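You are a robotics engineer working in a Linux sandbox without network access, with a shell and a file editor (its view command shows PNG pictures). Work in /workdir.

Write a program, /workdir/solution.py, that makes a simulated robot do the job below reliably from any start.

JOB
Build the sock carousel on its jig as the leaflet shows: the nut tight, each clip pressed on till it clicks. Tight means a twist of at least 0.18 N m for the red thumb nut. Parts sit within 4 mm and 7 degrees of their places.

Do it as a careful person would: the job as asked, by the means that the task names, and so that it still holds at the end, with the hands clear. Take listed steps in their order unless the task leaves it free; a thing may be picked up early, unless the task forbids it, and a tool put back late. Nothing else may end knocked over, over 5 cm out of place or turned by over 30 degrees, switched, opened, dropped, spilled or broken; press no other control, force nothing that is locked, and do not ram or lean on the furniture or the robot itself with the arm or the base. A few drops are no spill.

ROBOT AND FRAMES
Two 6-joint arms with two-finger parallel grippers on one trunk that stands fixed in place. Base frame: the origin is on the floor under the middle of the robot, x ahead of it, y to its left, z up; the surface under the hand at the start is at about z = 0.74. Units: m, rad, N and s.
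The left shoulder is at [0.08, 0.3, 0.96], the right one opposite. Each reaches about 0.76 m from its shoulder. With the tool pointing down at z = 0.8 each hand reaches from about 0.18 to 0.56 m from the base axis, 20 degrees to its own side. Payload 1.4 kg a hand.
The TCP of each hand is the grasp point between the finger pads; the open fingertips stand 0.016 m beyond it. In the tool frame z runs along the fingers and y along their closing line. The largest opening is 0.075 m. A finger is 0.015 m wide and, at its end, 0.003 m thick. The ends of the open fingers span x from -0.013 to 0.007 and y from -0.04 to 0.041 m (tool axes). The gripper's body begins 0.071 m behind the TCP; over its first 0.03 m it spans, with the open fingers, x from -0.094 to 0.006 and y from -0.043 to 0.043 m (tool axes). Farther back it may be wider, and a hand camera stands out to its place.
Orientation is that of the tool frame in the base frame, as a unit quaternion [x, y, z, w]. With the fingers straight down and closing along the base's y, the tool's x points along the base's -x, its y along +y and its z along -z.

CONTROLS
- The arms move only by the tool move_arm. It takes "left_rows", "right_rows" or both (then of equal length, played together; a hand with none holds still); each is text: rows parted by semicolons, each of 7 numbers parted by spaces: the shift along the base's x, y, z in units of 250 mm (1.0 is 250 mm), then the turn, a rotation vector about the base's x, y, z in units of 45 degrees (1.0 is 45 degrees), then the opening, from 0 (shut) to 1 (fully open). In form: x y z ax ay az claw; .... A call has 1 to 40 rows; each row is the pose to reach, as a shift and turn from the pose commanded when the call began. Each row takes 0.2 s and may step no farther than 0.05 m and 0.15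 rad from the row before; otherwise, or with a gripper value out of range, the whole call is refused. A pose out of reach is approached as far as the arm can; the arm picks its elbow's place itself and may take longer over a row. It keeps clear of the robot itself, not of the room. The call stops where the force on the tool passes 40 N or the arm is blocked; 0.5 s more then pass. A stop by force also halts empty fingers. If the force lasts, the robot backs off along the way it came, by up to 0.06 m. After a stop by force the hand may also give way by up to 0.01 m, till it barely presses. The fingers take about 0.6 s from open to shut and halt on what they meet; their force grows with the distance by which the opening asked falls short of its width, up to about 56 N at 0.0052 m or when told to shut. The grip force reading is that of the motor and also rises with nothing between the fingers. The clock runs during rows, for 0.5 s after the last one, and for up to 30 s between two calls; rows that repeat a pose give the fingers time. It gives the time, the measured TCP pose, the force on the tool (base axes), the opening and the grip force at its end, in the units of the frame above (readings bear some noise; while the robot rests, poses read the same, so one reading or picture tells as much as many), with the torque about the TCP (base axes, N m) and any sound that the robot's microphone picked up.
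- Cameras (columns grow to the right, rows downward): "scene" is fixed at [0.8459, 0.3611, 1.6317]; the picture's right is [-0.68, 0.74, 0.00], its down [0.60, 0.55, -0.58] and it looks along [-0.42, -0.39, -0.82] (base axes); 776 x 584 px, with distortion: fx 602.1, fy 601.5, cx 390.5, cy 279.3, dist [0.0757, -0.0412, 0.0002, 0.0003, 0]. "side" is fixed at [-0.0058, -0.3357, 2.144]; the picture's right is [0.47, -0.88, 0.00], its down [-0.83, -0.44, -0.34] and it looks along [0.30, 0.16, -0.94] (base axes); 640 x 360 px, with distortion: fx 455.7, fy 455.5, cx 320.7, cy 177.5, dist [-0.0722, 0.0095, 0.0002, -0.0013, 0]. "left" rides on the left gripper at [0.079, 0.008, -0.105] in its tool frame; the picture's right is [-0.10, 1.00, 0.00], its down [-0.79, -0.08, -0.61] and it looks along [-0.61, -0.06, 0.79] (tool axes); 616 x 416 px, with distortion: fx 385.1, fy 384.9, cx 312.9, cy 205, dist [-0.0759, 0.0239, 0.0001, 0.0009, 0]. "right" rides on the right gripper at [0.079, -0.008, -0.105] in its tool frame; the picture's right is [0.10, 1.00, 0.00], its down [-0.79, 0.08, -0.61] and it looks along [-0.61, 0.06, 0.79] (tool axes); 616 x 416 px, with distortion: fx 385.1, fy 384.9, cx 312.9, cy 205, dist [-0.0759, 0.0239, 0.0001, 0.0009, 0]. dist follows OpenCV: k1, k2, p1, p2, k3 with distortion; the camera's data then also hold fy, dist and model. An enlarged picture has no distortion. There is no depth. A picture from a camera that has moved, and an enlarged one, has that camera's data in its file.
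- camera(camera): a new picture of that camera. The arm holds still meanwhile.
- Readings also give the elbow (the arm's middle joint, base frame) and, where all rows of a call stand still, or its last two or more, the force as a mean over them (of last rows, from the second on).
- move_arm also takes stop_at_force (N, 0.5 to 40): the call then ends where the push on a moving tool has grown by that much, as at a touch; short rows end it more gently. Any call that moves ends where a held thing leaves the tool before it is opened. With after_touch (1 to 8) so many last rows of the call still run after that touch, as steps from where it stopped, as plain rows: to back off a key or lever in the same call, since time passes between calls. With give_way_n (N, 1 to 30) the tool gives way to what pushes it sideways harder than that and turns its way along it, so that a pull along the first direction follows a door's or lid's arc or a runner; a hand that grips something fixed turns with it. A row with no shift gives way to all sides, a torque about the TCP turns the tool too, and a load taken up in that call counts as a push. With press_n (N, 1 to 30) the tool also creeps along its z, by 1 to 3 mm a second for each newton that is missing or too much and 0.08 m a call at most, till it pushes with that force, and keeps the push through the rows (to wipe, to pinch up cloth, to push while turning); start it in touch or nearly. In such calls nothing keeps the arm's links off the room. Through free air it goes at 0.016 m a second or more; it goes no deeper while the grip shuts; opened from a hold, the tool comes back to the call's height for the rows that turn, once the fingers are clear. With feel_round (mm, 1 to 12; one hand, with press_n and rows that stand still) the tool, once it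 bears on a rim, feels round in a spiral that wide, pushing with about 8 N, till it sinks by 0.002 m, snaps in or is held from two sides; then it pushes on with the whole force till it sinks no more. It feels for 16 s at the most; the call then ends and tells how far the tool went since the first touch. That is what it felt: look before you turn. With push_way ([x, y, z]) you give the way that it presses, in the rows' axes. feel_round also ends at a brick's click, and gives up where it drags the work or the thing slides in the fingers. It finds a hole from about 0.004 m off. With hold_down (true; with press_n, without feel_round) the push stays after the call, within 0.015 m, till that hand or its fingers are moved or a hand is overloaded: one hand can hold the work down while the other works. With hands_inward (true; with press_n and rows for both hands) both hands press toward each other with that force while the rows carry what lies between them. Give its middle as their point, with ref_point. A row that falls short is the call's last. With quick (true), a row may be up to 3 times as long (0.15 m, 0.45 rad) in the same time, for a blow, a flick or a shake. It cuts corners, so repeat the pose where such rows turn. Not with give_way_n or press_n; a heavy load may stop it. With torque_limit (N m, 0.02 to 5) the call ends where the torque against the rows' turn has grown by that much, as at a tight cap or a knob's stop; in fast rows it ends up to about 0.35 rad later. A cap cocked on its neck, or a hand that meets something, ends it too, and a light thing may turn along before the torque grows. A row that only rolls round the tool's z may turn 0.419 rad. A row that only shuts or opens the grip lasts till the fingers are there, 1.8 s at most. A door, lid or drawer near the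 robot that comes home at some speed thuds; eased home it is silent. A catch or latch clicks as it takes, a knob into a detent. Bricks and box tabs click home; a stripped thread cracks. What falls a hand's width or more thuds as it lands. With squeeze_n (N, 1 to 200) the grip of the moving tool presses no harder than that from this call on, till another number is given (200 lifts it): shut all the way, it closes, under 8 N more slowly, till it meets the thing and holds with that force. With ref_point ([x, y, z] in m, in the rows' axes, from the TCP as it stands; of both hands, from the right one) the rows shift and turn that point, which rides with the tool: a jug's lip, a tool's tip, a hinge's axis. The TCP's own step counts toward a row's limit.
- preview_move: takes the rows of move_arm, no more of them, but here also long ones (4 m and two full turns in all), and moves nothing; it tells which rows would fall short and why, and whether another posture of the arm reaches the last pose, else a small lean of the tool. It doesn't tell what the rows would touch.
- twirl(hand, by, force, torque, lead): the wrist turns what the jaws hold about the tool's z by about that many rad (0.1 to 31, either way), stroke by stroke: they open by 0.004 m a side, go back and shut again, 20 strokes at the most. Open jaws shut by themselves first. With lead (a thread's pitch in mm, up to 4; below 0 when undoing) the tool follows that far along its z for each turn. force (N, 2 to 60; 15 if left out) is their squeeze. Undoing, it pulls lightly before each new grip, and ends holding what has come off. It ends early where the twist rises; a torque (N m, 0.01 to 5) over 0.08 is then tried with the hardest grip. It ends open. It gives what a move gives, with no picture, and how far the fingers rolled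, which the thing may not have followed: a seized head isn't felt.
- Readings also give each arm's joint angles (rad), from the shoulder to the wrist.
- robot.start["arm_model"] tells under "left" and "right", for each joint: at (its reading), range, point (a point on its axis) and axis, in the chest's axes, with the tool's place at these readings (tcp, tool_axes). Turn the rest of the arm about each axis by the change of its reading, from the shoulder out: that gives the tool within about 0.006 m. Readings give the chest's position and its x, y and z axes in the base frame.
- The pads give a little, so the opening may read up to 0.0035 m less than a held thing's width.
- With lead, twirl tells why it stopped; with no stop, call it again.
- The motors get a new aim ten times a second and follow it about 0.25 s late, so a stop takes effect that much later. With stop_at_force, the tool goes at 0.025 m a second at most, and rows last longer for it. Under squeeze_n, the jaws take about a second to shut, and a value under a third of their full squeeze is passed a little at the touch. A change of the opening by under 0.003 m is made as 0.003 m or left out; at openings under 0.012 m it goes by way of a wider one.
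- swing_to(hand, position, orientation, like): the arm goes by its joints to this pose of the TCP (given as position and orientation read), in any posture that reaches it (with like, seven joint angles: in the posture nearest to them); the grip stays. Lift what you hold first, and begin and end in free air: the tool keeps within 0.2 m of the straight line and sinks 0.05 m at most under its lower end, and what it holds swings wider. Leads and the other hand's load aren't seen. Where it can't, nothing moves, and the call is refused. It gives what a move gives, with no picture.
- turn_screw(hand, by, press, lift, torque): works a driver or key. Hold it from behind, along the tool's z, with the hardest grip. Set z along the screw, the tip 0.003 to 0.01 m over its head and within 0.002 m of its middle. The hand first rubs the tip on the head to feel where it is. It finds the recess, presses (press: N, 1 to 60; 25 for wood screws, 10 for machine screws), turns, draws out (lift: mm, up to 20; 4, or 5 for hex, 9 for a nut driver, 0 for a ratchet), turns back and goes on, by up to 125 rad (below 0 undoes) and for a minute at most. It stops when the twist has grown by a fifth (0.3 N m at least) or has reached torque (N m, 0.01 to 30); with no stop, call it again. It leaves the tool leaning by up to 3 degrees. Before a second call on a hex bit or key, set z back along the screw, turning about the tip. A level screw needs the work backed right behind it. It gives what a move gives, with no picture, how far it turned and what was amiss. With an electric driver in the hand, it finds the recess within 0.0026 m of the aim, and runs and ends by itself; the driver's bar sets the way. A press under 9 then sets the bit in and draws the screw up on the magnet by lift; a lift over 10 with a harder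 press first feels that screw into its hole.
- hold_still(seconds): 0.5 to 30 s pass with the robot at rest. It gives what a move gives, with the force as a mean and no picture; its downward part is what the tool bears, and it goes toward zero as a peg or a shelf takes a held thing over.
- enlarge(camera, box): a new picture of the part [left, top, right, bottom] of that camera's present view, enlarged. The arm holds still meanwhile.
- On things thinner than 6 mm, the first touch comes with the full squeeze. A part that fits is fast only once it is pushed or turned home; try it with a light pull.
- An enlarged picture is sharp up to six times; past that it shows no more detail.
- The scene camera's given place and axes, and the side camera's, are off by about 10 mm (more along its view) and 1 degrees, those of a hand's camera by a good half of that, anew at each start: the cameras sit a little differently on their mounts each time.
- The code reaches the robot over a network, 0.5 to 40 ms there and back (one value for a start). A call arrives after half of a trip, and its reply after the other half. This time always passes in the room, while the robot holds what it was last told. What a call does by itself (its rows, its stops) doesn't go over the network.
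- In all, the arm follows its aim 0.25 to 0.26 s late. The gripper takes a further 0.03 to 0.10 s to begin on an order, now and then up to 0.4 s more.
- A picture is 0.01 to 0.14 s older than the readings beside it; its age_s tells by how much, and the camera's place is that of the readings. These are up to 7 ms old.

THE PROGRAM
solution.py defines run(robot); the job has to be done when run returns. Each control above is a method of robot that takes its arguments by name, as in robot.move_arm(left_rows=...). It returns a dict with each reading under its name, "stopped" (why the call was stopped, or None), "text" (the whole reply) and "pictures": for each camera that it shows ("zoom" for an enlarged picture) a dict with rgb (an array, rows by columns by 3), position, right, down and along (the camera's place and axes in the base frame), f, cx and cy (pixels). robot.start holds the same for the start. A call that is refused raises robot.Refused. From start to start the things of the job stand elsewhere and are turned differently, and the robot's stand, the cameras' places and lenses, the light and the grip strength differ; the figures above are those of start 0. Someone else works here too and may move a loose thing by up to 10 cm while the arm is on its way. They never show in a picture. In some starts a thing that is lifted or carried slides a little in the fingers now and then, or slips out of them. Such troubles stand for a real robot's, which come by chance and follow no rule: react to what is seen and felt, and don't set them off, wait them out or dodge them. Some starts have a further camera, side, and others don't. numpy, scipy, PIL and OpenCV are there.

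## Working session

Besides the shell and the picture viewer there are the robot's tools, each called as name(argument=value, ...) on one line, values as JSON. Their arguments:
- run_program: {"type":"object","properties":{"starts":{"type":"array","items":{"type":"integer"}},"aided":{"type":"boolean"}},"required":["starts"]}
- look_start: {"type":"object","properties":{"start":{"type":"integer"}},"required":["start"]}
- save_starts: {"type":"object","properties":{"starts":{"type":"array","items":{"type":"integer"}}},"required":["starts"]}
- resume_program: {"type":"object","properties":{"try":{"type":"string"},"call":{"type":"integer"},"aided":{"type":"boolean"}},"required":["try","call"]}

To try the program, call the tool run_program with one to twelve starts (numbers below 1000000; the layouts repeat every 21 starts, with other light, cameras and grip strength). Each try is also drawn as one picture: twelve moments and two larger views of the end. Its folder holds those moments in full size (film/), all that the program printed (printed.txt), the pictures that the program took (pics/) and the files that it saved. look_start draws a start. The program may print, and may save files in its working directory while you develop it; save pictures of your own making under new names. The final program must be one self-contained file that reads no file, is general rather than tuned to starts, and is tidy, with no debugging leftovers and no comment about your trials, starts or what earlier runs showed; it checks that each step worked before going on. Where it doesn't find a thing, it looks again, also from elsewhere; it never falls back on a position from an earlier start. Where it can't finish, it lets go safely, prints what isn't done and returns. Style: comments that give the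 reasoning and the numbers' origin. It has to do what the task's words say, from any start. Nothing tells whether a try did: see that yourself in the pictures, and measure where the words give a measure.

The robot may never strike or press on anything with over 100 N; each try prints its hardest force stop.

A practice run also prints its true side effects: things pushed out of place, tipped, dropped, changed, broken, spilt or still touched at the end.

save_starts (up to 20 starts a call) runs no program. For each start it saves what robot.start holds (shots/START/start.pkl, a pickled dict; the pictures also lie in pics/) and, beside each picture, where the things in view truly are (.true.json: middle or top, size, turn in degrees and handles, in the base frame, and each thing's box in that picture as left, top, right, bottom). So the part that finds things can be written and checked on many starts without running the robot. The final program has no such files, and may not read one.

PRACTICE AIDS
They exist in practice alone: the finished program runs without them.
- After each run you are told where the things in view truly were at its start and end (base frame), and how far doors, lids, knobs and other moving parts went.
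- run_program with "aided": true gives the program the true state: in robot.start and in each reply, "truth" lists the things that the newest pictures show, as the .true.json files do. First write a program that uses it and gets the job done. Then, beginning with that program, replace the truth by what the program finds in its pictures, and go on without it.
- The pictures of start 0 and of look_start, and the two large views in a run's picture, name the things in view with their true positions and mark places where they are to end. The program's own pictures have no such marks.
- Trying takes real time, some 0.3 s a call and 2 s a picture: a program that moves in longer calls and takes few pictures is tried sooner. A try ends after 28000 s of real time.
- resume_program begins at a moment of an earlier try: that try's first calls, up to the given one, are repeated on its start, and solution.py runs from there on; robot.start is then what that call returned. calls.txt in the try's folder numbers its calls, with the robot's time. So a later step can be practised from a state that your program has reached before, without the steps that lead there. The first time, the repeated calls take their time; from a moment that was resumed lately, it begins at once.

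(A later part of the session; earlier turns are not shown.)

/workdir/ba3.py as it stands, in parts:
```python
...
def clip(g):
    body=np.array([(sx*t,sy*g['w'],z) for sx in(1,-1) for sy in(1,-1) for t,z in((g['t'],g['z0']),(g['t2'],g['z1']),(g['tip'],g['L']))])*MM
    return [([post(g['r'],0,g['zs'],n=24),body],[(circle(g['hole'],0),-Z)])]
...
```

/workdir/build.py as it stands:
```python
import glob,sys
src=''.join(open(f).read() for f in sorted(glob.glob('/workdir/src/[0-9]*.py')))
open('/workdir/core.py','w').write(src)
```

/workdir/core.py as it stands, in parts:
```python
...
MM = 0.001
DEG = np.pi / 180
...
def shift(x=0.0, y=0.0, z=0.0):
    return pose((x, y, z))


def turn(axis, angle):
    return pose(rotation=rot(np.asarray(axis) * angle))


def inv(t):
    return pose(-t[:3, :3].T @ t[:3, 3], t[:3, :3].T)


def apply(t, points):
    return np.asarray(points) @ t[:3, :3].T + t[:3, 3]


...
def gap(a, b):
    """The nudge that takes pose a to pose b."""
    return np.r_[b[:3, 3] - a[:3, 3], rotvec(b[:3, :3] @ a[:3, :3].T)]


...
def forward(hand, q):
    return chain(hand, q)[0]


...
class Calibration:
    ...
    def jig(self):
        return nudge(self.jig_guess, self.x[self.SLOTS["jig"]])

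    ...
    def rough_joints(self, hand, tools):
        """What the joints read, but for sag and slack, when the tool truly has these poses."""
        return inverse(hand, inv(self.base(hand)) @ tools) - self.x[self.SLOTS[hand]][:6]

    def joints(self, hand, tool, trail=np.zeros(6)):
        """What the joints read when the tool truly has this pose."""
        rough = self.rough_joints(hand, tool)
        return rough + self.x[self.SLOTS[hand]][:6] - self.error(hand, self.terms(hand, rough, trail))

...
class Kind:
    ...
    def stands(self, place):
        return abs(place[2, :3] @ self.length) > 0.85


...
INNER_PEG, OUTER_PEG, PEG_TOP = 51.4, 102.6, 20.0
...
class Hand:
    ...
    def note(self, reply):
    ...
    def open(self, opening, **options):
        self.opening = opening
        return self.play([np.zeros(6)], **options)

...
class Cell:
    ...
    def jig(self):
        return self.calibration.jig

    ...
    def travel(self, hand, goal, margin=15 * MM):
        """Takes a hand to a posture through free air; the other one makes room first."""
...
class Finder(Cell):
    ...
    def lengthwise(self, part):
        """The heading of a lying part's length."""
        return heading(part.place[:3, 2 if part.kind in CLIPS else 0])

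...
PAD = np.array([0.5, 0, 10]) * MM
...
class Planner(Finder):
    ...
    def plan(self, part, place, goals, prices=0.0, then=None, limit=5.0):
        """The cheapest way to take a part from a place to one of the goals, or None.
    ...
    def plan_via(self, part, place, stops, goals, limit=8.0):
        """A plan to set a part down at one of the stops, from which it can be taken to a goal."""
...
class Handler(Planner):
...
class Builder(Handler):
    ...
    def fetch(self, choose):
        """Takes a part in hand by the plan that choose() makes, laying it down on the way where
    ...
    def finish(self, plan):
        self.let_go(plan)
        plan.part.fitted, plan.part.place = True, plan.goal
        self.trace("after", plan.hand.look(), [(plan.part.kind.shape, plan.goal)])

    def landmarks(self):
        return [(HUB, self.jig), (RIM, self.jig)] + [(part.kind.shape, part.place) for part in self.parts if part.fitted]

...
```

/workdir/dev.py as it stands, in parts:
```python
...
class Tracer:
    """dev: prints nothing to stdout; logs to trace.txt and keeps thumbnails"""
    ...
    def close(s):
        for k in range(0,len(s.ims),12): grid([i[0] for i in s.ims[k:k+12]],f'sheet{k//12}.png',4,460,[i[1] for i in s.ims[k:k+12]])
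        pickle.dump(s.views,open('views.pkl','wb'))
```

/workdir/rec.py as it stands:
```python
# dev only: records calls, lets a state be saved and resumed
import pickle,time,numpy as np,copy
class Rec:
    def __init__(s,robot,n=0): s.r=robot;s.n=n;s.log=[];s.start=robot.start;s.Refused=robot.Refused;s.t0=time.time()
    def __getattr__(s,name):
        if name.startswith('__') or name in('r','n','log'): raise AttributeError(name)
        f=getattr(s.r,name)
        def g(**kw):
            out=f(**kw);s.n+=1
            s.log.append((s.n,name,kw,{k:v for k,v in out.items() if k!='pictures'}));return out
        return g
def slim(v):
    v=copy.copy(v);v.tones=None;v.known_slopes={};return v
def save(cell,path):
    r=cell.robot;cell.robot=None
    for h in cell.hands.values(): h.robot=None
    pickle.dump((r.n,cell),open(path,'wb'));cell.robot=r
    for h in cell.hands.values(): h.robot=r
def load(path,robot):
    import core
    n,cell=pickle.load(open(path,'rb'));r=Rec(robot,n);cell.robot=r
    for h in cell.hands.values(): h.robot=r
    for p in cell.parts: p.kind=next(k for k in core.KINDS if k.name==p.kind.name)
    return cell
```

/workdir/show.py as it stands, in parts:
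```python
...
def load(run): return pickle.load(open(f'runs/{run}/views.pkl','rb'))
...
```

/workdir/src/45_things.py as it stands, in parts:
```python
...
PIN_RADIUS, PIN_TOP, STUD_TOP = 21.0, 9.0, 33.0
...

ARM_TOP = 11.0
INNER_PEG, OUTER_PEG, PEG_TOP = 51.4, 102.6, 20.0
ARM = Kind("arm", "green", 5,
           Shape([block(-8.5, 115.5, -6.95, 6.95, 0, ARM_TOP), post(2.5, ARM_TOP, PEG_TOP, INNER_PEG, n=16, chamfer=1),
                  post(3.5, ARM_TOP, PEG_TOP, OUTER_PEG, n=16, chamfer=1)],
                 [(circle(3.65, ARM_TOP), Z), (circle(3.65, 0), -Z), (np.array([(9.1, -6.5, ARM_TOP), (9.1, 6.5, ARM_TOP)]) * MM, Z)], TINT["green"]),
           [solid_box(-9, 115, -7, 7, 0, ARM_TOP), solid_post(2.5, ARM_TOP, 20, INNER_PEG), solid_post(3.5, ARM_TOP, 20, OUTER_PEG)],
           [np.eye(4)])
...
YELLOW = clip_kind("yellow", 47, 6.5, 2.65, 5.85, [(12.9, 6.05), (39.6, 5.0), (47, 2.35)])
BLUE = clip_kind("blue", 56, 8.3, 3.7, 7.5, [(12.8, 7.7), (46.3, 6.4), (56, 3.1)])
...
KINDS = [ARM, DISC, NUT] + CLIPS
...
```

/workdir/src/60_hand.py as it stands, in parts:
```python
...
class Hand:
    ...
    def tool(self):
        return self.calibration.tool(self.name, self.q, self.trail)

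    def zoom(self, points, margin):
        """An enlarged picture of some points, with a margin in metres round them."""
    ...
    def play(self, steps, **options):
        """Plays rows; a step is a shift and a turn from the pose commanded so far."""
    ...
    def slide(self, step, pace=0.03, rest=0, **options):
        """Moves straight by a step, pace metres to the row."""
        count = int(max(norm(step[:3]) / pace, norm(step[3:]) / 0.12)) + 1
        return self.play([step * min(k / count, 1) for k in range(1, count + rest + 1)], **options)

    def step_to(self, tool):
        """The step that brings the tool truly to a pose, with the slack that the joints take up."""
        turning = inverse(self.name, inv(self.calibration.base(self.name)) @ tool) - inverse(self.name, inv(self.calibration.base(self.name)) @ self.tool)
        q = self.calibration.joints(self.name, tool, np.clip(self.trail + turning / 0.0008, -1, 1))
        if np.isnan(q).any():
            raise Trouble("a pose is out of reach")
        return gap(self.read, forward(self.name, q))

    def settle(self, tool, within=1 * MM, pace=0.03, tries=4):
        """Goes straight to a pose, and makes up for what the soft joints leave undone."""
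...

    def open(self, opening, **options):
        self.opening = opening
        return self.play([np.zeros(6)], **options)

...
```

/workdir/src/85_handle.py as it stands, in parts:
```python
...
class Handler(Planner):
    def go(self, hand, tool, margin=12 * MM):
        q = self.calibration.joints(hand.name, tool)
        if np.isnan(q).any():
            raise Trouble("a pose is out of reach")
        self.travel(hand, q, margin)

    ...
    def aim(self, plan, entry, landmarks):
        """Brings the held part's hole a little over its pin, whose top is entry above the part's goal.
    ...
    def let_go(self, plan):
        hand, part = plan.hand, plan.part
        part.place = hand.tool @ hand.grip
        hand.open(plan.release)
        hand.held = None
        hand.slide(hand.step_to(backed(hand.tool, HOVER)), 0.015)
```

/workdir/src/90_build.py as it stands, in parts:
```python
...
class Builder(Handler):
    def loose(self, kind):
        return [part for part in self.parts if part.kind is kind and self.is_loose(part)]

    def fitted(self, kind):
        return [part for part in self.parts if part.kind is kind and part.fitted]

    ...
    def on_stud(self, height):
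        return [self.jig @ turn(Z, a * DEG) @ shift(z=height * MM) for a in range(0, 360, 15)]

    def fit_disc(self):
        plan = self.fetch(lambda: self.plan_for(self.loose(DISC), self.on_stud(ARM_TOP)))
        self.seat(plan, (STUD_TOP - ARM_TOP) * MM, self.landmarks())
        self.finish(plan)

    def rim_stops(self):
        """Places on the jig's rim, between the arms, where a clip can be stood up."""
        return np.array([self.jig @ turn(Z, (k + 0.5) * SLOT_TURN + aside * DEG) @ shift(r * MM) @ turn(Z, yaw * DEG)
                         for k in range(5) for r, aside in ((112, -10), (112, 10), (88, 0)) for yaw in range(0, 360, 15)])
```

resume_program(try="015_start2", call=240)

```text
start 2: the program ran to its end; ended at 558 s after 10 calls; force stops 0; side effects: none; picture: runs/016_start2/film.png
truly, at the start (base frame, m): carousel arm middle [0.364, 0.24, 0.75], turned 120.0 degrees; carousel arm middle [0.477, 0.269, 0.75], turned 130.0 degrees; carousel arm middle [0.332, 0.343, 0.75], turned -161.0 degrees; carousel arm middle [0.223, 0.476, 0.75], turned 22.0 degrees; carousel arm middle [0.417, 0.485, 0.75], turned 81.0 degrees; clamp disc middle [0.335, 0.455, 0.746], turned -21.0 degrees; red thumb nut middle [0.636, 0.311, 0.748], turned 156.0 degrees; yellow sock clip middle [0.434, -0.331, 0.747], turned -133.0 degrees; yellow sock clip middle [0.178, -0.096, 0.746], turned 103.0 degrees; yellow sock clip middle [0.504, -0.066, 0.746], turned 2.0 degrees; yellow sock clip middle [0.478, -0.247, 0.758], turned -16.0 degrees; yellow sock clip middle [0.327, -0.152, 0.746], turned 2.0 degrees; blue sock clip middle [0.382, -0.259, 0.76], turned -76.0 degrees; blue sock clip middle [0.316, -0.355, 0.748], turned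 -64.0 degrees; blue sock clip middle [0.178, -0.334, 0.748], turned 47.0 degrees; blue sock clip middle [0.526, -0.149, 0.748], turned -86.0 degrees
truly, at the end (base frame, m): carousel arm middle [0.438, 0.048, 0.83], turned 0.0 degrees; carousel arm middle [0.387, 0.119, 0.83], turned 73.0 degrees; carousel arm middle [0.304, 0.092, 0.83], turned 143.0 degrees; carousel arm middle [0.303, 0.006, 0.83], turned -145.0 degrees; carousel arm middle [0.388, -0.022, 0.83], turned -71.0 degrees; clamp disc middle [0.364, 0.049, 0.838], turned -34.0 degrees; red thumb nut middle [0.364, 0.048, 0.859], turned 81.0 degrees; yellow sock clip middle [0.434, -0.331, 0.747], turned -133.0 degrees; yellow sock clip middle [0.504, -0.066, 0.746], turned 2.0 degrees; yellow sock clip middle [0.478, -0.247, 0.758], turned -16.0 degrees; yellow sock clip middle [0.327, -0.152, 0.746], turned 2.0 degrees; blue sock clip middle [0.382, -0.259, 0.76], turned -76.0 degrees; blue sock clip middle [0.316, -0.355, 0.748], turned -64.0 degrees; blue sock clip middle [0.178, -0.334, 0.748], turned 47.0 degrees; blue sock clip middle [0.526, -0.149, 0.748], turned -86.0 degrees; blue sock clip middle [0.487, -0.106, 0.748], turned -120.0 degrees
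```

```bash
cd /workdir && cat runs/016_start2/trace.txt | cut -c1-700; tail -12 runs/016_start2/calls.txt
```

```text
240 start [ 1.23 -1.25  7.48  0.06  0.48 -0.03] [ 1.4 -1.9 -1. ] [ 0.03  0.06 -0.02] 0.0266 [ 43.97  36.81  77.48  64.16  91.47 -29.22] None
241 tap [ 0.34 -0.34 -1.87 -0.28  0.17 -0.06] [ 1.9 -2.8  3.3] [ 0.06 -0.03 -0.02] 0.0266 [ 43.93  36.49  80.12  61.37  91.41 -29.26] None
242 pic
243 twirl [  2.34   0.61  -6.36   1.33   0.46 -89.64] [ 0.6  0.3 -0.6] [ 0.   -0.02  0.03] 0.0748 [  46.07   25.02   99.31   54.3    92.12 -116.82] None
243 text time: 365.3
left_position: [0.3656, 0.0482, 0.8724]
left_orientation: [0.989, 0.149, 0.022, -0.001]
left_wrist_force: [0.6, 0.3, -0.6]
left_mean force: [0.06, -0.21, -0.16]
left_torque: [0.0, -0.02, 0.03]
left_grip_width: 0.0748
left_gripper_force: 0.0
left_joint angles: [0.805, 0.436, 0.0, 1.733, 0.948, 1.607, -2.039]
left_elbow: [0.1509, 0.2048, 1.1987]
right_position: [0.2536, -0.4338, 1.0497]
right_orientation: [0.289, 0.942, -0.052, 0.16]
right_wrist_force: [-0.1, -0.3, -0.3]
right_mean force: [0.06, -0.11, 0.06]
right_torque: [0.04, 0.03, 0.01]
right_grip_width: 0.0
right_gripper_force: 
244 pic
245 twirl [  4.5   -2.1  -21.02   2.03   1.14 -89.78] [ 2.  -3.6  0.9] [0.03 0.   0.07] 0.0277 [  46.46   27.55   99.24   52.54   92.75 -116.42] the grip shut on nothing
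245 text time: 419.9
left_position: [0.3675, 0.0451, 0.8574]
left_orientation: [0.989, 0.149, 0.023, -0.009]
left_wrist_force: [2.0, -3.6, 0.9]
left_mean force: [0.14, -0.87, 0.7]
left_torque: [0.03, 0.0, 0.07]
left_grip_width: 0.0277
left_gripper_force: 1.3
left_joint angles: [0.812, 0.48, 0.0, 1.733, 0.916, 1.618, -2.033]
left_elbow: [0.158, 0.1969, 1.1939]
right_position: [0.2536, -0.4339, 1.0498]
right_orientation: [0.289, 0.942, -0.052, 0.16]
right_wrist_force: [0.6, -1.3, 0.1]
right_mean force: [0.09, 0.04, 0.4]
right_torque: [-0.03, 0.0, 0.01]
right_grip_width: 0.0
right_gripper_force: 43.0
righ
246 pic
247 twirl [  0.62  -2.86   7.2    3.26   1.58 -90.99] [-0.3  0.7 -0.2] [-0.02 -0.01  0.06] 0.075 [  47.4    25.11   96.07   58.52   93.84 -116.86] None
247 text time: 483.8
left_position: [0.3636, 0.0442, 0.8863]
left_orientation: [0.99, 0.137, 0.029, -0.017]
left_wrist_force: [-0.3, 0.7, -0.2]
left_mean force: [-0.46, 0.53, -0.18]
left_torque: [-0.02, -0.01, 0.06]
left_grip_width: 0.075
left_gripper_force: 0.1
left_joint angles: [0.827, 0.438, 0.0, 1.677, 1.021, 1.639, -2.039]
left_elbow: [0.149, 0.2029, 1.1989]
right_position: [0.2535, -0.4339, 1.0497]
right_orientation: [0.289, 0.943, -0.052, 0.16]
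right_wrist_force: [-0.5, 1.6, 0.5]
right_mean force: [0.0, 0.19, 0.07]
right_torque: [-0.03, 0.03, -0.02]
right_grip_width: 0.0
right_gripper_force: 43
248 pic
249 twirl [ -2.18  -3.38 -13.66   3.87   2.31 -91.65] [-0.1 -0.3 -0.7] [ 0.   -0.01  0.1 ] 0.075 [  48.04   26.98   98.48   55.02   94.36 -116.88] None
249 text time: 558.2
left_position: [0.3606, 0.0431, 0.865]
left_orientation: [0.991, 0.131, 0.029, -0.025]
left_wrist_force: [-0.1, -0.3, -0.7]
left_mean force: [0.08, -0.48, -0.13]
left_torque: [0.0, -0.01, 0.1]
left_grip_width: 0.075
left_gripper_force: 0.1
left_joint angles: [0.84, 0.471, 0.0, 1.719, 0.96, 1.648, -2.039]
left_elbow: [0.1531, 0.1962, 1.1951]
right_position: [0.2535, -0.4339, 1.0497]
right_orientation: [0.289, 0.943, -0.052, 0.16]
right_wrist_force: [-0.3, 0.1, -0.1]
right_mean force: [0.16, 0.08, 0.04]
right_torque: [0.02, 0.03, -0.05]
right_grip_width: 0.0
right_gripper_force: 43.1
250 pic
239 304.6 s move_arm
240 304.6 s enlarge
241 305.9 s move_arm
242 305.9 s enlarge
243 365.3 s twirl
244 365.3 s enlarge
245 419.9 s twirl
246 419.9 s enlarge
247 483.8 s twirl
248 483.8 s enlarge
249 558.2 s twirl
250 558.2 s enlarge
```

```bash
cd /workdir && python - <<'EOF'
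import pickle
for n,name,kw,o in pickle.load(open('runs/016_start2/log.pkl','rb')):
    if name=='twirl': print(n,kw,o['text'][o['text'].index('chest axes'):][80:],[k for k in o if not k.startswith(('left','right','chest'))])
EOF
```

```text
243 {'hand': 'left', 'by': 3, 'lead': 1.25, 'torque': 0.3} 1.693
strokes: 3 ['stopped', 'text', 'time', 'fingers rolled', 'strokes']
245 {'hand': 'left', 'by': 10, 'lead': 1.25, 'torque': 0.3} 0.017
strokes: 1
stopped: the grip shut on nothing ['stopped', 'text', 'time', 'fingers rolled', 'strokes']
247 {'hand': 'left', 'by': 31, 'lead': 1.25, 'torque': 0.3} 0.175
strokes: 2 ['stopped', 'text', 'time', 'fingers rolled', 'strokes']
249 {'hand': 'left', 'by': 31, 'lead': 1.25, 'torque': 0.3} 0.052
strokes: 3 ['stopped', 'text', 'time', 'fingers rolled', 'strokes']
```

View /workdir/runs/016_start2/sheet0.png

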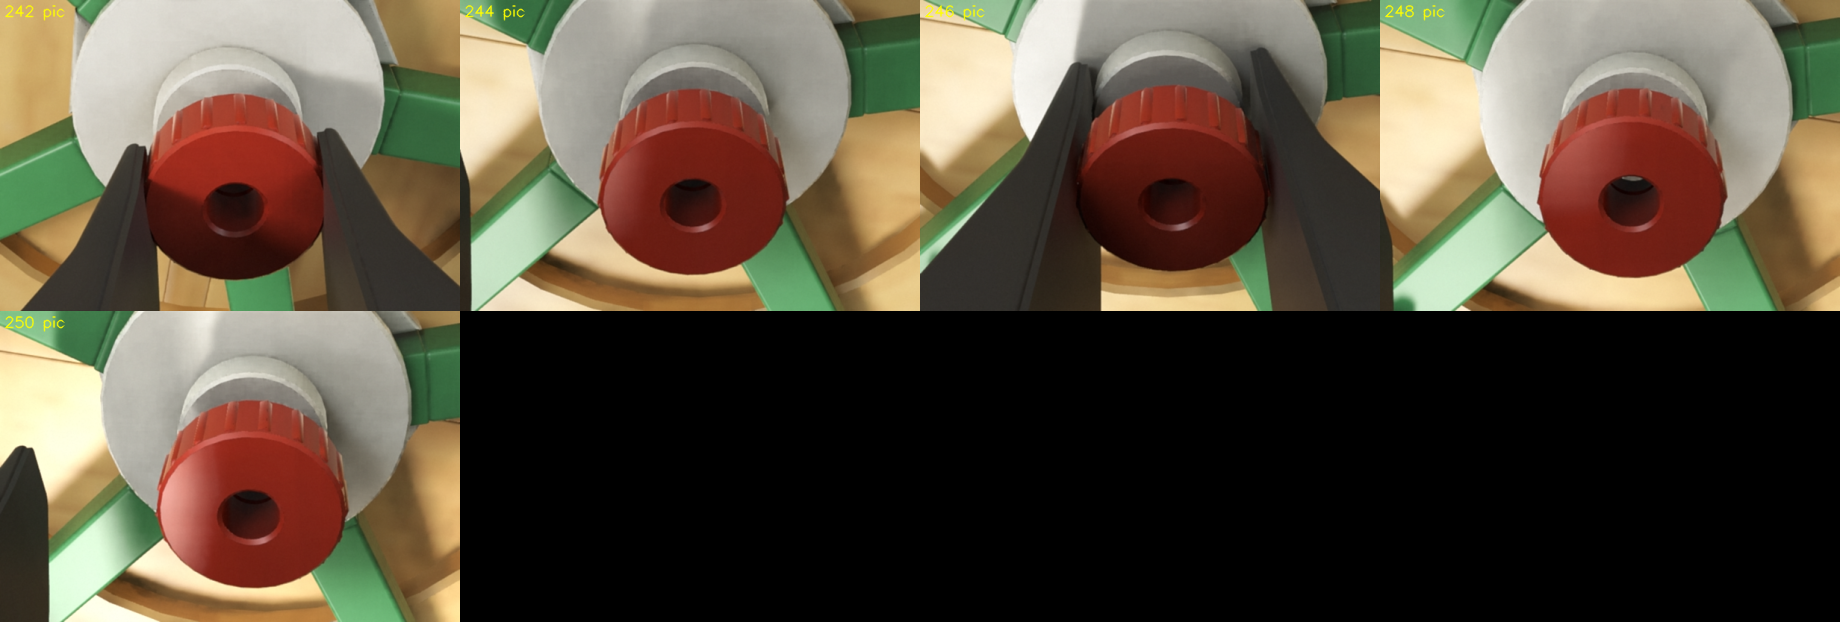

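```bash
cd /workdir
python - <<'EOF'
p='src/60_hand.py';s=open(p).read()
s=s.replace('''    def open(self, opening''','''    def trace_path(self, tools, **options):
        """Moves through true poses, one to a row, the first being about where the tool is. Whatever
        push the hand exerts there is kept up on the way."""
        rough = self.calibration.rough_joints(self.name, np.array(tools))
        trails = np.vstack([self.trail, np.clip(np.diff(rough, axis=0) / 0.003, -1, 1)])
        reads = [forward(self.name, self.calibration.joints(self.name, tool, trail)) for tool, trail in zip(tools, trails)]
        return self.play([gap(reads[0], read) for read in reads[1:]], **options)

    def open(self, opening''')
open(p,'w').write(s)
EOF
python build.py
cat > solution.py <<'EOF'
import sys,os,time,pickle
os.environ['OMP_NUM_THREADS']='1'
sys.path.insert(0,'/workdir')
from dev import *
import rec
cv2.setNumThreads(1)
def run(robot):
    c=rec.load('/workdir/nut.pkl',robot);c.__class__=Builder;r=c.robot;tr=Tracer();Handler.trace=lambda s,*a:tr(s,*a)
    pl=c.cur;h=pl.hand;goal=pl.goal
    def st(tag): c.trace(tag,None,gap(goal,h.tool@h.grip)/([MM]*3+[DEG]*3),h.force,np.array(h.reply['left_torque']),round(h.width/MM,1),round(h.q[5]/DEG),h.reply['stopped'],h.reply.get('sound'))
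    def at(a,z): return shift(z=z)@goal@turn(Z,a)@inv(h.grip)
    def arc(a,b,z0,z1,step=.13): 
        n=int(abs(b-a)/step)+2;return [at(x,z) for x,z in zip(np.linspace(a,b,n),np.linspace(z0,z1,n))]
    try:
      A,B=115*DEG,-55*DEG
      h.trace_path(arc(0,A,.0075,.0075));st('back')
      h.slide(h.step_to(at(A,-.006)),.005,rest=1);st('tap')
      z=gap(goal,h.tool@h.grip)[2]
      for k in range(18):
        z1=z-1.25*MM*(A-B)/2/np.pi
        h.trace_path(arc(A,B,z,z1),torque_limit=.2);st('fwd');z=z1
        stop=h.reply['stopped']
        if stop or k%3==0: c.trace('pic',h.zoom(np.array([goal[:3,3]]),25*MM),[])
        if stop: c.trace('text',None,h.reply['text'][h.reply['text'].index('chest axes'):]);break
        h.open(.04);st('open')
        h.trace_path(arc(B,A,z,z));h.settle(at(A,z),1*MM,.01,1);st('back')
        h.open(0);st('shut')
      c.A=A;c.z=z;rec.save(c,'nut2.pkl')
    finally:
        tr.close();pickle.dump(r.log,open('log.pkl','wb'))
EOF
```

```text
(no output)
```

resume_program(try="015_start2", call=240)

```text
start 2: the program ran to its end; ended at 471 s after 67 calls; force stops 0; side effects: hk carousel nut is still touched; picture: runs/017_start2/film.png
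truly, at the start (base frame, m): carousel arm middle [0.364, 0.24, 0.75], turned 120.0 degrees; carousel arm middle [0.477, 0.269, 0.75], turned 130.0 degrees; carousel arm middle [0.332, 0.343, 0.75], turned -161.0 degrees; carousel arm middle [0.223, 0.476, 0.75], turned 22.0 degrees; carousel arm middle [0.417, 0.485, 0.75], turned 81.0 degrees; clamp disc middle [0.335, 0.455, 0.746], turned -21.0 degrees; red thumb nut middle [0.636, 0.311, 0.748], turned 156.0 degrees; yellow sock clip middle [0.434, -0.331, 0.747], turned -133.0 degrees; yellow sock clip middle [0.178, -0.096, 0.746], turned 103.0 degrees; yellow sock clip middle [0.504, -0.066, 0.746], turned 2.0 degrees; yellow sock clip middle [0.478, -0.247, 0.758], turned -16.0 degrees; yellow sock clip middle [0.327, -0.152, 0.746], turned 2.0 degrees; blue sock clip middle [0.382, -0.259, 0.76], turned -76.0 degrees; blue sock clip middle [0.316, -0.355, 0.748], turned -64.0 degrees; blue sock clip middle [0.178, -0.334, 0.748], turned 47.0 degrees; blue sock clip middle [0.526, -0.149, 0.748], turned -86.0 degrees
truly, at the end (base frame, m): carousel arm middle [0.438, 0.051, 0.83], turned 0.0 degrees; carousel arm middle [0.387, 0.123, 0.83], turned 73.0 degrees; carousel arm middle [0.303, 0.095, 0.831], turned 146.0 degrees; carousel arm middle [0.305, 0.008, 0.832], turned -141.0 degrees; carousel arm middle [0.388, -0.019, 0.831], turned -70.0 degrees; clamp disc middle [0.363, 0.052, 0.839], turned -20.0 degrees; red thumb nut middle [0.364, 0.052, 0.853], turned -88.0 degrees; yellow sock clip middle [0.434, -0.331, 0.747], turned -133.0 degrees; yellow sock clip middle [0.178, -0.096, 0.746], turned 103.0 degrees; yellow sock clip middle [0.504, -0.066, 0.746], turned 2.0 degrees; yellow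 sock clip middle [0.478, -0.247, 0.758], turned -16.0 degrees; yellow sock clip middle [0.327, -0.152, 0.746], turned 2.0 degrees; blue sock clip middle [0.382, -0.259, 0.76], turned -76.0 degrees; blue sock clip middle [0.316, -0.355, 0.748], turned -64.0 degrees; blue sock clip middle [0.178, -0.334, 0.748], turned 47.0 degrees; blue sock clip middle [0.526, -0.149, 0.748], turned -86.0 degrees
```

```bash
cd /workdir && cat runs/017_start2/trace.txt | grep -v open | cut -c1-300
```

```text
241 back [ -0.33  -2.8    6.31   0.18  -0.03 114.65] [ 0.7 -1.3 -0.1] [ 0.05  0.   -0.05] 26.6 76 None None
242 tap [ -0.92   0.67  -1.07   0.02   0.15 115.04] [ 1.4 -2.1  2.6] [ 0.03 -0.06  0.03] 26.6 76 None None
243 fwd [  1.19   0.64  -2.08  -0.07   0.24 -54.14] [-0.1 -3.5  2.2] [-0.03 -0.09  0.07] 26.6 -81 None None
244 pic
247 back [  0.78   0.4   -2.12  -0.45   0.14 115.39] [ 3.5 -2.1 -0.2] [ 0.11 -0.02 -0.06] 39.5 77 None None
248 shut [  0.67   0.68  -1.61  -0.25   0.04 115.4 ] [ 2.  -0.3  0.4] [-0.01  0.03 -0.01] 24.9 77 None None
249 fwd [  1.03  -0.36  -2.16  -0.19   0.48 -54.03] [ 1.5 -2.   0.3] [-0.03 -0.02  0.08] 24.9 -81 None None
252 back [ -0.41   0.65  -2.29  -0.26   0.11 115.4 ] [ 1.1 -1.1  0.6] [ 0.   -0.02  0.01] 40.0 77 None None
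253 shut [ -0.42   0.67  -1.78  -0.19   0.18 115.35] [ 0.3 -0.3  0.7] [0.01 0.02 0.03] 26.3 77 None None
254 fwd [  2.04   0.33  -1.97  -0.1    0.4  -54.39] [-1.   0.8  0.2] [-0.08 -0.02  0.05] 26.3 -81 None None
257 back [ -0.98  -0.18  -3.21  -0.     0.06 114.9 ] [-4.7  2.7  0.4] [-0.01 -0.05 -0.05] 40.3 76 None None
258 shut [  0.51   0.51  -2.56  -0.27   0.1  115.11] [ 0.7 -0.8 -0.4] [ 0.02  0.03 -0.06] 26.6 76 None None
259 fwd [  1.45   0.44  -2.82  -0.25   0.8  -53.76] [ 1.  -1.5  0.9] [ 0.02 -0.04  0.06] 26.6 -81 None None
260 pic
263 back [ -0.12   0.68  -3.92  -0.01  -0.05 115.41] [ 3.9 -2.1  0.1] [0.04 0.04 0.01] 39.8 77 None None
264 shut [ -0.02   0.64  -3.82  -0.01  -0.06 115.52] [ 2.  -1.2  0. ] [ 0.1   0.02 -0.01] 26.3 77 None None
265 fwd [  0.81  -0.05  -3.96   0.02   0.75 -54.12] [-0.3  0.8  0.3] [-0.05 -0.05  0.08] 26.3 -81 None None
268 back [  0.8    0.65  -4.47  -0.3    0.02 115.44] [ 0.6 -1.6 -0.3] [0.04 0.01 0.02] 40.3 77 None None
269 shut [  1.04   1.07  -4.09  -0.28   0.46 115.52] [ 0.2 -1.3  0.4] [ 0.01 -0.02  0.03] 25.2 76 None None
270 fwd [  1.68   1.31  -3.92  -0.3    0.54 -54.03] [ 2.2 -3.2  0.6] [-0.01 -0.07  0.05] 25.2 -81 None None
273 back [  0.38   1.56  -4.45  -0.11   0.33 115.42] [ 1.5 -0.2 -0.2] [-0.03 -0.01 -0.02] 40.0 76 None None
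274 shut [  0.12   0.66  -5.04  -0.41   0.08 115.41] [-0.2 -0.5  0. ] [ 0.02  0.02 -0.01] 26.0 77 None None
275 fwd [  1.32  -0.37  -5.11  -0.42   0.76 -54.38] [ 3.5 -3.2  0.1] [ 0.06 -0.03  0.06] 26.0 -81 None None
276 pic
278 back [  0.02   0.35  -5.59   0.09  -0.01 115.01] [ 2.1 -2.1  0.3] [-0.01  0.02 -0.05] 40.0 76 None None
279 shut [  0.5    0.26  -5.69  -0.06  -0.05 115.36] [ 1.4 -1.7 -0.1] [0.01 0.01 0.  ] 26.6 77 None None
280 fwd [  2.14   1.    -5.6   -0.19   0.88 -53.76] [-1.4 -1.2 -0.4] [-0.1  -0.06  0.08] 26.6 -81 None None
283 back [  0.55   0.15  -5.01  -0.19   0.03 115.06] [0.9 0.  0.9] [ 0.07  0.02 -0.02] 39.8 76 None None
284 shut [  0.49   0.2   -4.94  -0.18   0.03 115.11] [ 0.8  0.  -0.5] [-0.01  0.01 -0.03] 26.6 76 None None
285 fwd [  1.51  -0.57  -5.16   0.15   0.94 -54.12] [ 0.9 -0.8  0.1] [-0.08 -0.06  0.04] 26.6 -81 None None
288 back [ -0.13  -0.69  -6.55  -0.3   -0.01 115.25] [ 1.3 -0.1  0.9] [ 0.01  0.   -0.03] 40.6 77 None None
289 shut [ -0.08   0.11  -6.63  -0.18  -0.27 115.28] [0.2 0.4 1. ] [-0.01  0.01  0.02] 25.2 77 None None
290 fwd [  0.65   0.39  -6.93  -0.26   0.38 -53.88] [ 1.  -0.6 -0.6] [-0.04 -0.04  0.03] 25.2 -81 None None
291 pic
294 back [ -0.1    0.82  -6.32  -0.33  -0.19 115.56] [-0.4  1.  -0.4] [ 0.02  0.01 -0.04] 40.3 77 None None
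295 shut [  0.14   0.29  -5.84  -0.33  -0.19 115.45] [-0.6 -0.1 -0.5] [-0.01  0.02  0.  ] 26.0 77 None None
296 fwd [  1.02  -0.39  -6.17   0.08   0.44 -53.62] [ 2.4 -3.4  0.7] [-0.06 -0.02  0.05] 26.0 -80 None None
299 back [ -0.45   0.95  -8.4    0.32   0.27 115.29] [0.3 0.  0.6] [ 0.01  0.   -0.01] 40.0 76 None None
300 shut [ -0.19   0.82  -8.36   0.02   0.24 115.43] [ 0.2 -1.1  0.4] [-0.03 -0.01  0.02] 26.6 77 None None
301 fwd [  0.92   0.2   -8.65   0.     0.34 -53.93] [-1.7  2.5  0.4] [-0.09 -0.08  0.03] 26.6 -81 None None
304 back [ -0.5   -0.04  -8.66  -0.03   0.14 114.99] [-2.7  0.9 -0.5] [ 0.04 -0.03 -0.03] 39.8 76 None None
305 shut [ -0.38  -0.12  -8.54  -0.04   0.14 114.99] [ 0.2  0.1 -0.4] [-0.02  0.03 -0.01] 26.6 76 None None
306 fwd [  0.72   1.68  -8.33  -0.05   0.86 -21.34] [-0.9  0.8 -0.6] [0.04 0.   0.  ] 26.3 -49 stopped in row 20 (left hand): the torque grew by the amount asked; the commanded pose is now the measured one None
307 pic
307 text chest axes: [[1.0, 0.0, 0.0], [0.0, 1.0, 0.0], [0.0, 0.0, 1.0]]
stopped in row 20 (left hand): the torque grew by the amount asked; the commanded pose is now the measured one
```

```bash
cd /workdir && cp runs/017_start2/nut2.pkl . && cat > solution.py <<'EOF'
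import sys,os,time,pickle
os.environ['OMP_NUM_THREADS']='1'
sys.path.insert(0,'/workdir')
from dev import *
import rec
cv2.setNumThreads(1)
def run(robot):
    c=rec.load('/workdir/nut2.pkl',robot);c.__class__=Builder;r=c.robot;tr=Tracer();Handler.trace=lambda s,*a:tr(s,*a)
    pl=c.cur;h=pl.hand;goal=pl.goal
    def st(tag): c.trace(tag,None,gap(goal,h.tool@h.grip)/([MM]*3+[DEG]*3),h.force,np.array(h.reply['left_torque']),round(h.width/MM,1),round(h.q[5]/DEG,1),h.reply['text'][h.reply['text'].index('chest axes'):][62:])
    try:
      h.slide(np.r_[0,0,-3*MM,0,0,0]);st('down')
      for k in range(16):
        h.slide(np.r_[0,0,0,0,0,-3*DEG],rest=2);st(f'turn{3*k+3}')
        if k%2: c.trace('pic',h.zoom(np.array([goal[:3,3]-8*MM*Z]),45*MM),[])
    finally:
        tr.close();pickle.dump(r.log,open('log.pkl','wb'))
EOF
```

```text
(no output)
```

resume_program(try="017_start2", call=307)

```text
start 2: the program ran to its end; ended at 490 s after 25 calls; force stops 0; side effects: hk carousel nut is still touched; picture: runs/018_start2/film.png
truly, at the start (base frame, m): carousel arm middle [0.364, 0.24, 0.75], turned 120.0 degrees; carousel arm middle [0.477, 0.269, 0.75], turned 130.0 degrees; carousel arm middle [0.332, 0.343, 0.75], turned -161.0 degrees; carousel arm middle [0.223, 0.476, 0.75], turned 22.0 degrees; carousel arm middle [0.417, 0.485, 0.75], turned 81.0 degrees; clamp disc middle [0.335, 0.455, 0.746], turned -21.0 degrees; red thumb nut middle [0.636, 0.311, 0.748], turned 156.0 degrees; yellow sock clip middle [0.434, -0.331, 0.747], turned -133.0 degrees; yellow sock clip middle [0.178, -0.096, 0.746], turned 103.0 degrees; yellow sock clip middle [0.504, -0.066, 0.746], turned 2.0 degrees; yellow sock clip middle [0.478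, -0.247, 0.758], turned -16.0 degrees; yellow sock clip middle [0.327, -0.152, 0.746], turned 2.0 degrees; blue sock clip middle [0.382, -0.259, 0.76], turned -76.0 degrees; blue sock clip middle [0.316, -0.355, 0.748], turned -64.0 degrees; blue sock clip middle [0.178, -0.334, 0.748], turned 47.0 degrees; blue sock clip middle [0.526, -0.149, 0.748], turned -86.0 degrees
truly, at the end (base frame, m): carousel arm middle [0.439, 0.049, 0.83], turned -2.0 degrees; carousel arm middle [0.389, 0.122, 0.83], turned 71.0 degrees; carousel arm middle [0.305, 0.097, 0.83], turned 144.0 degrees; carousel arm middle [0.304, 0.009, 0.83], turned -143.0 degrees; carousel arm middle [0.385, -0.02, 0.83], turned -72.0 degrees; clamp disc middle [0.364, 0.052, 0.838], turned -22.0 degrees; red thumb nut middle [0.364, 0.052, 0.852], turned -119.0 degrees; yellow sock clip middle [0.434, -0.331, 0.747], turned -133.0 degrees; yellow sock clip middle [0.178, -0.096, 0.746], turned 103.0 degrees; yellow sock clip middle [0.504, -0.066, 0.746], turned 2.0 degrees; yellow sock clip middle [0.478, -0.247, 0.758], turned -16.0 degrees; yellow sock clip middle [0.327, -0.152, 0.746], turned 2.0 degrees; blue sock clip middle [0.382, -0.259, 0.76], turned -76.0 degrees; blue sock clip middle [0.316, -0.355, 0.748], turned -64.0 degrees; blue sock clip middle [0.178, -0.334, 0.748], turned 47.0 degrees; blue sock clip middle [0.526, -0.149, 0.748], turned -86.0 degrees
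```

```bash
cd /workdir && cat runs/018_start2/trace.txt | grep -v pic | cut -c1-300
```

```text
308 down [  0.85   1.52  -8.52  -0.05   0.74 -21.43] [0.8 0.3 0.2] [ 0.08 -0.12  0.02] 26.3 -49.5 ]
309 turn3 [  1.34   1.56  -8.79  -0.17   0.72 -23.37] [ 0.4 -2.   0.3] [ 0.09 -0.11  0.12] 26.3 -51.4 ]
310 turn6 [  1.31   1.48  -8.84  -0.25   0.62 -25.49] [-0.7 -2.9  0.1] [ 0.1  -0.03  0.26] 26.3 -53.4 ]
312 turn9 [  0.92   1.35  -9.04  -0.27   0.46 -28.83] [-0.2  0.8 -0.1] [ 0.04 -0.02  0.23] 26.3 -56.5 ]
313 turn12 [  1.04   0.76  -8.98  -0.46   0.56 -31.85] [-0.3 -1.7  0.9] [ 0.08 -0.05  0.21] 26.3 -59.4 ]
315 turn15 [  1.08   0.97  -9.03  -0.46   0.79 -35.12] [-0.2  0.1  0.4] [ 0.04 -0.1   0.15] 25.8 -62.6 ]
316 turn18 [  1.     1.12  -9.41  -0.31   0.61 -39.17] [ 1.7 -0.1  0.2] [ 0.   -0.04  0.02] 25.2 -66.4 ]
318 turn21 [  1.29   1.5   -9.44  -0.32   0.59 -41.25] [ 0.1 -1.2  1.6] [ 0.01 -0.04  0.12] 25.2 -68.5 ]
319 turn24 [  1.43   1.83  -9.36  -0.4    0.47 -43.66] [ 0.6 -1.   1.4] [0.05 0.   0.27] 24.9 -70.9 ]
321 turn27 [  1.4    1.59  -9.3   -0.47   0.34 -46.59] [ 0.6 -1.3  2. ] [0.03 0.12 0.27] 24.9 -73.7 ]
322 turn30 [  1.57   1.66  -9.33  -0.54   0.21 -49.27] [ 0.9 -0.6  3.1] [0.08 0.14 0.27] 24.9 -76.4 ]
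324 turn33 [  1.61   1.66  -9.64  -0.58   0.34 -52.37] [ 1.3 -2.4  1.4] [0.13 0.01 0.31] 24.9 -79.5 ]
325 turn36 [  1.64   1.58  -9.78  -0.68   0.21 -55.21] [ 0.  -0.3  0.6] [0.05 0.01 0.32] 24.9 -82.3 ]
327 turn39 [  1.68   1.42  -9.63  -0.76  -0.08 -58.09] [ 0.7 -1.7  2.3] [0.09 0.13 0.41] 24.9 -85.2 ]
328 turn42 [  1.65   1.17  -9.75  -0.75   0.15 -60.65] [ 0.2 -2.8  1.2] [0.07 0.03 0.4 ] 24.9 -87.8 ]
330 turn45 [  1.33   0.96  -9.68  -0.85   0.02 -63.8 ] [ 0.  -0.3  1.6] [0.08 0.07 0.42] 24.9 -90.9 ]
331 turn48 [  1.51   0.51  -9.52  -0.82   0.08 -66.5 ] [ 2.1 -0.4  1.1] [0.08 0.09 0.49] 24.9 -93.6 ]
```

View /workdir/runs/018_start2/sheet0.png

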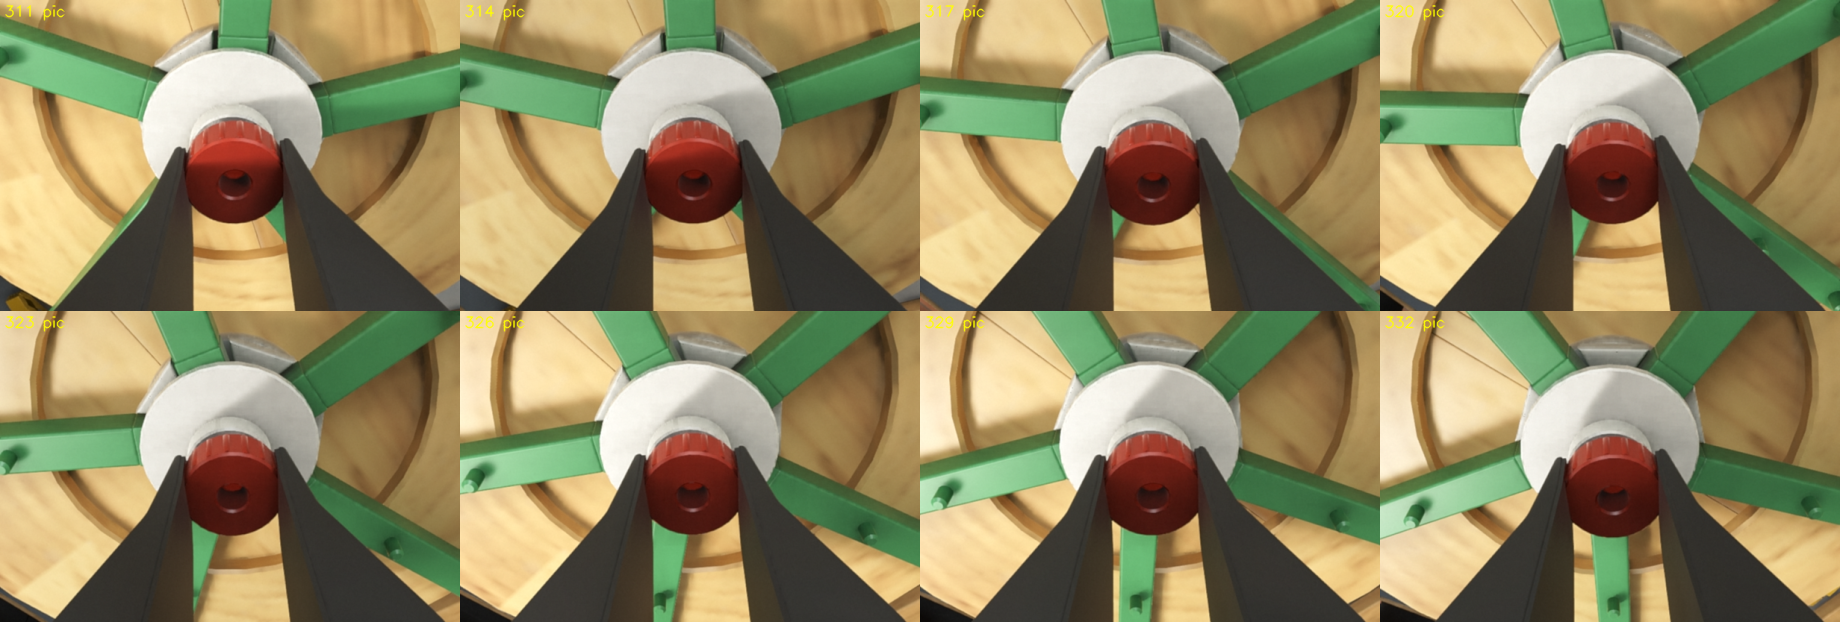

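```bash
cd /workdir
python - <<'EOF'
p='src/45_things.py';s=open(p).read()
s=s.replace("ARM_TOP = 11.0\n","# An arm's head, round its hole, is a little higher than its bar.\nARM_TOP, HEAD_TOP = 11.2, 12.0\n")
open(p,'w').write(s)
p='src/90_build.py';s=open(p).read()
s=s.replace("self.on_stud(ARM_TOP)","self.on_stud(HEAD_TOP)").replace("(STUD_TOP - ARM_TOP)","(STUD_TOP - HEAD_TOP)")
s+='''
    def pegs(self, kind):
        """The places of the clips of one kind, on the arms as these sit."""
        along = INNER_PEG if kind is YELLOW else OUTER_PEG
        return [arm.place @ shift(along * MM, 0, ARM_TOP * MM) for arm in self.fitted(ARM)]
'''
open(p,'w').write(s)
EOF
python build.py
cat > t.py <<'EOF'
from dev import *
import time
n,c=pickle.load(open('nut2.pkl','rb'));c.__class__=Builder
for p in c.parts: p.kind=next(k for k in KINDS if k.name==p.kind.name)
h=c.hands['left'];h.held.fitted=True;h.held.place=c.jig@shift(z=.024);h.held=None
for part in c.loose(YELLOW)+c.loose(BLUE):
    goals=[p@turn(Z,a) for p in c.pegs(part.kind) for a in(0,np.pi)]
    t=time.time();P=[c.plan(part,part.place,goals[2*k:2*k+2]) for k in range(5)];t1=time.time()-t;t=time.time()
    v=c.plan_via(part,part.place,c.rim_stops(),goals)
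    f=lambda p:p and (round(p.cost,1),p.hand.name[0],round(p.grasp.lean/DEG))
    print(part.kind.colour,part.middle,'side' if abs(part.place[2,1])>.7 else 'flat',round(c.lengthwise(part)/DEG),[f(p) for p in P],round(t1,1),'via',f(v),round(time.time()-t,1))
EOF
OMP_NUM_THREADS=1 python t.py
```

```text
yellow [ 0.325 -0.153  0.745] flat 3 [None, None, None, None, None] 1.1 via None 0.7
yellow [ 0.477 -0.249  0.758] flat -36 [None, None, (np.float64(1.4), 'r', 18), None, None] 0.4 via (np.float64(0.0), 'r', 6) 0.3
yellow [ 0.177 -0.096  0.746] flat -76 [None, None, None, None, None] 1.6 via None 0.9
yellow [ 0.433 -0.333  0.747] side -43 [None, None, (np.float64(1.2), 'r', 18), None, (np.float64(1.1), 'r', 18)] 0.5 via (np.float64(1.1), 'r', 18) 1.0
yellow [ 0.503 -0.067  0.746] flat 2 [None, None, None, None, None] 0.0 via None 0.2
blue [ 0.313 -0.357  0.747] flat -64 [None, None, (np.float64(0.1), 'r', 30), None, None] 1.0 via (np.float64(0.0), 'r', 12) 0.5
blue [ 0.38  -0.262  0.761] flat -76 [None, None, (np.float64(1.0), 'r', 36), None, None] 1.3 via (np.float64(0.4), 'r', 12) 0.7
blue [ 0.177 -0.335  0.748] flat 49 [None, None, None, None, None] 1.5 via None 0.7
blue [ 0.525 -0.151  0.747] flat -86 [None, None, (np.float64(0.1), 'r', -30), None, None] 1.5 via (np.float64(0.0), 'r', 12) 0.4
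blue [ 0.486 -0.107  0.748] flat -120 [None, None, (np.float64(0.1), 'r', -30), None, None] 0.2 via (np.float64(0.1), 'r', -30) 0.2
```

```bash
cd /workdir && python - <<'EOF'
p='src/85_handle.py';s=open(p).read()
s=s.replace("        part.place = hand.tool @ hand.grip\n        hand.open(plan.release)","        part.place, part.sharp = hand.tool @ hand.grip, np.inf\n        hand.open(plan.release)")
open(p,'w').write(s)
p='rec.py';s=open(p).read()
s=s.replace("    for h in cell.hands.values(): h.robot=r\n    for p in cell.parts:","    for h in cell.hands.values(): h.robot=r;h.note(robot.start)\n    for p in cell.parts:")
open(p,'w').write(s)
EOF
python build.py
cat > solution.py <<'EOF'
import sys,os,time,pickle
os.environ['OMP_NUM_THREADS']='1'
sys.path.insert(0,'/workdir')
from dev import *
import rec
cv2.setNumThreads(1)
def run(robot):
    c=rec.load('/workdir/nut2.pkl',robot);c.__class__=Builder;r=c.robot;r.n=331;tr=Tracer();Handler.trace=lambda s,*a:tr(s,*a)
    pl=c.cur;h=pl.hand
    def st(tag): c.trace(tag,None,gap(goal,h.tool@h.grip)/([MM]*3+[DEG]*3),h.force,np.array(h.reply[h.name+'_torque']),round(h.width/MM,1),h.reply['text'][h.reply['text'].index('chest axes'):][63:])
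    try:
      pl.goal=c.jig@shift(z=.024);c.finish(pl);c.travel(h,c.PARKED);rec.save(c,'tight.pkl')
      for kind,k in((BLUE,3),(YELLOW,3)):
        part=c.loose(kind)[k];goals=[p@turn(Z,a) for p in c.pegs(kind) for a in(0,np.pi)]
        pl=c.fetch(lambda:c.plan(part,part.place,goals) if kind.stands(part.place) else c.plan_via(part,part.place,c.rim_stops(),goals));h=pl.hand
        entry=(PEG_TOP-ARM_TOP)*MM
        c.go(h,shift(z=entry+.016)@pl.goal@inv(h.grip));goal,doubt=c.aim(pl,entry,c.landmarks());c.cur=pl;c.g=(goal,doubt);rec.save(c,kind.colour+'.pkl')
        st('aimed');d=gap(h.tool@h.grip,shift(z=entry)@goal);h.slide(np.r_[d[:3]-5.5*MM*Z,0,0,0],rest=1);st('tap')
        for j in range(12):
            if j%4==0: c.trace('pic',h.zoom(np.array([goal[:3,3],apply(h.tool,PAD)]),20*MM),[])
            h.slide(np.r_[0,0,-3*MM,0,0,0],rest=1);st('push')
            if 'click' in h.reply['text'] or h.force[2]>28: break
        c.trace('pic',h.zoom(np.array([goal[:3,3],apply(h.tool,PAD)]),20*MM),[])
        h.slide(np.r_[0,0,(h.force[2]-2)*MM,0,0,0],.01);st('ease');c.finish(pl)
    finally:
        tr.close();pickle.dump(r.log,open('log.pkl','wb'))
EOF
```

```text
(no output)
```

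resume_program(try="018_start2", call=331)

```text
start 2: the program crashed; ended at 578 s after 84 calls; force stops 0; side effects: none; picture: runs/019_start2/film.png
truly, at the start (base frame, m): carousel arm middle [0.364, 0.24, 0.75], turned 120.0 degrees; carousel arm middle [0.477, 0.269, 0.75], turned 130.0 degrees; carousel arm middle [0.332, 0.343, 0.75], turned -161.0 degrees; carousel arm middle [0.223, 0.476, 0.75], turned 22.0 degrees; carousel arm middle [0.417, 0.485, 0.75], turned 81.0 degrees; clamp disc middle [0.335, 0.455, 0.746], turned -21.0 degrees; red thumb nut middle [0.636, 0.311, 0.748], turned 156.0 degrees; yellow sock clip middle [0.434, -0.331, 0.747], turned -133.0 degrees; yellow sock clip middle [0.178, -0.096, 0.746], turned 103.0 degrees; yellow sock clip middle [0.504, -0.066, 0.746], turned 2.0 degrees; yellow sock clip middle [0.478, -0.247, 0.758], turned -16.0 degrees; yellow sock clip middle [0.327, -0.152, 0.746], turned 2.0 degrees; blue sock clip middle [0.382, -0.259, 0.76], turned -76.0 degrees; blue sock clip middle [0.316, -0.355, 0.748], turned -64.0 degrees; blue sock clip middle [0.178, -0.334, 0.748], turned 47.0 degrees; blue sock clip middle [0.526, -0.149, 0.748], turned -86.0 degrees
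truly, at the end (base frame, m): carousel arm middle [0.438, 0.051, 0.83], turned 0.0 degrees; carousel arm middle [0.387, 0.122, 0.83], turned 72.0 degrees; carousel arm middle [0.304, 0.095, 0.83], turned 146.0 degrees; carousel arm middle [0.305, 0.008, 0.83], turned -142.0 degrees; carousel arm middle [0.388, -0.019, 0.83], turned -69.0 degrees; clamp disc middle [0.363, 0.052, 0.838], turned -20.0 degrees; red thumb nut middle [0.364, 0.052, 0.852], turned -117.0 degrees; yellow sock clip middle [0.338, -0.03, 0.844], turned -2.0 degrees; yellow sock clip middle [0.178, -0.096, 0.746], turned 103.0 degrees; yellow sock clip middle [0.551, -0.048, 0.746], turned -77.0 degrees; yellow sock clip middle [0.478, -0.247, 0.758], turned -16.0 degrees; yellow sock clip middle [0.327, -0.152, 0.746], turned 2.0 degrees; blue sock clip middle [0.382, -0.259, 0.76], turned -76.0 degrees; blue sock clip middle [0.316, -0.355, 0.748], turned -64.0 degrees; blue sock clip middle [0.469, -0.081, 0.753], turned 173.0 degrees; blue sock clip middle [0.489, -0.107, 0.748], turned -124.0 degrees
Traceback (most recent call last):
  File "solution.py", line 15, in run
    pl=c.fetch(lambda:c.plan(part,part.place,goals) if kind.stands(part.place) else c.plan_via(part,part.place,c.rim_stops(),goals));h=pl.hand
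  File "/workdir/core.py", line 1886, in fetch
    raise Trouble("a part couldn't be fetched")
core.Trouble: a part couldn't be fetched
```

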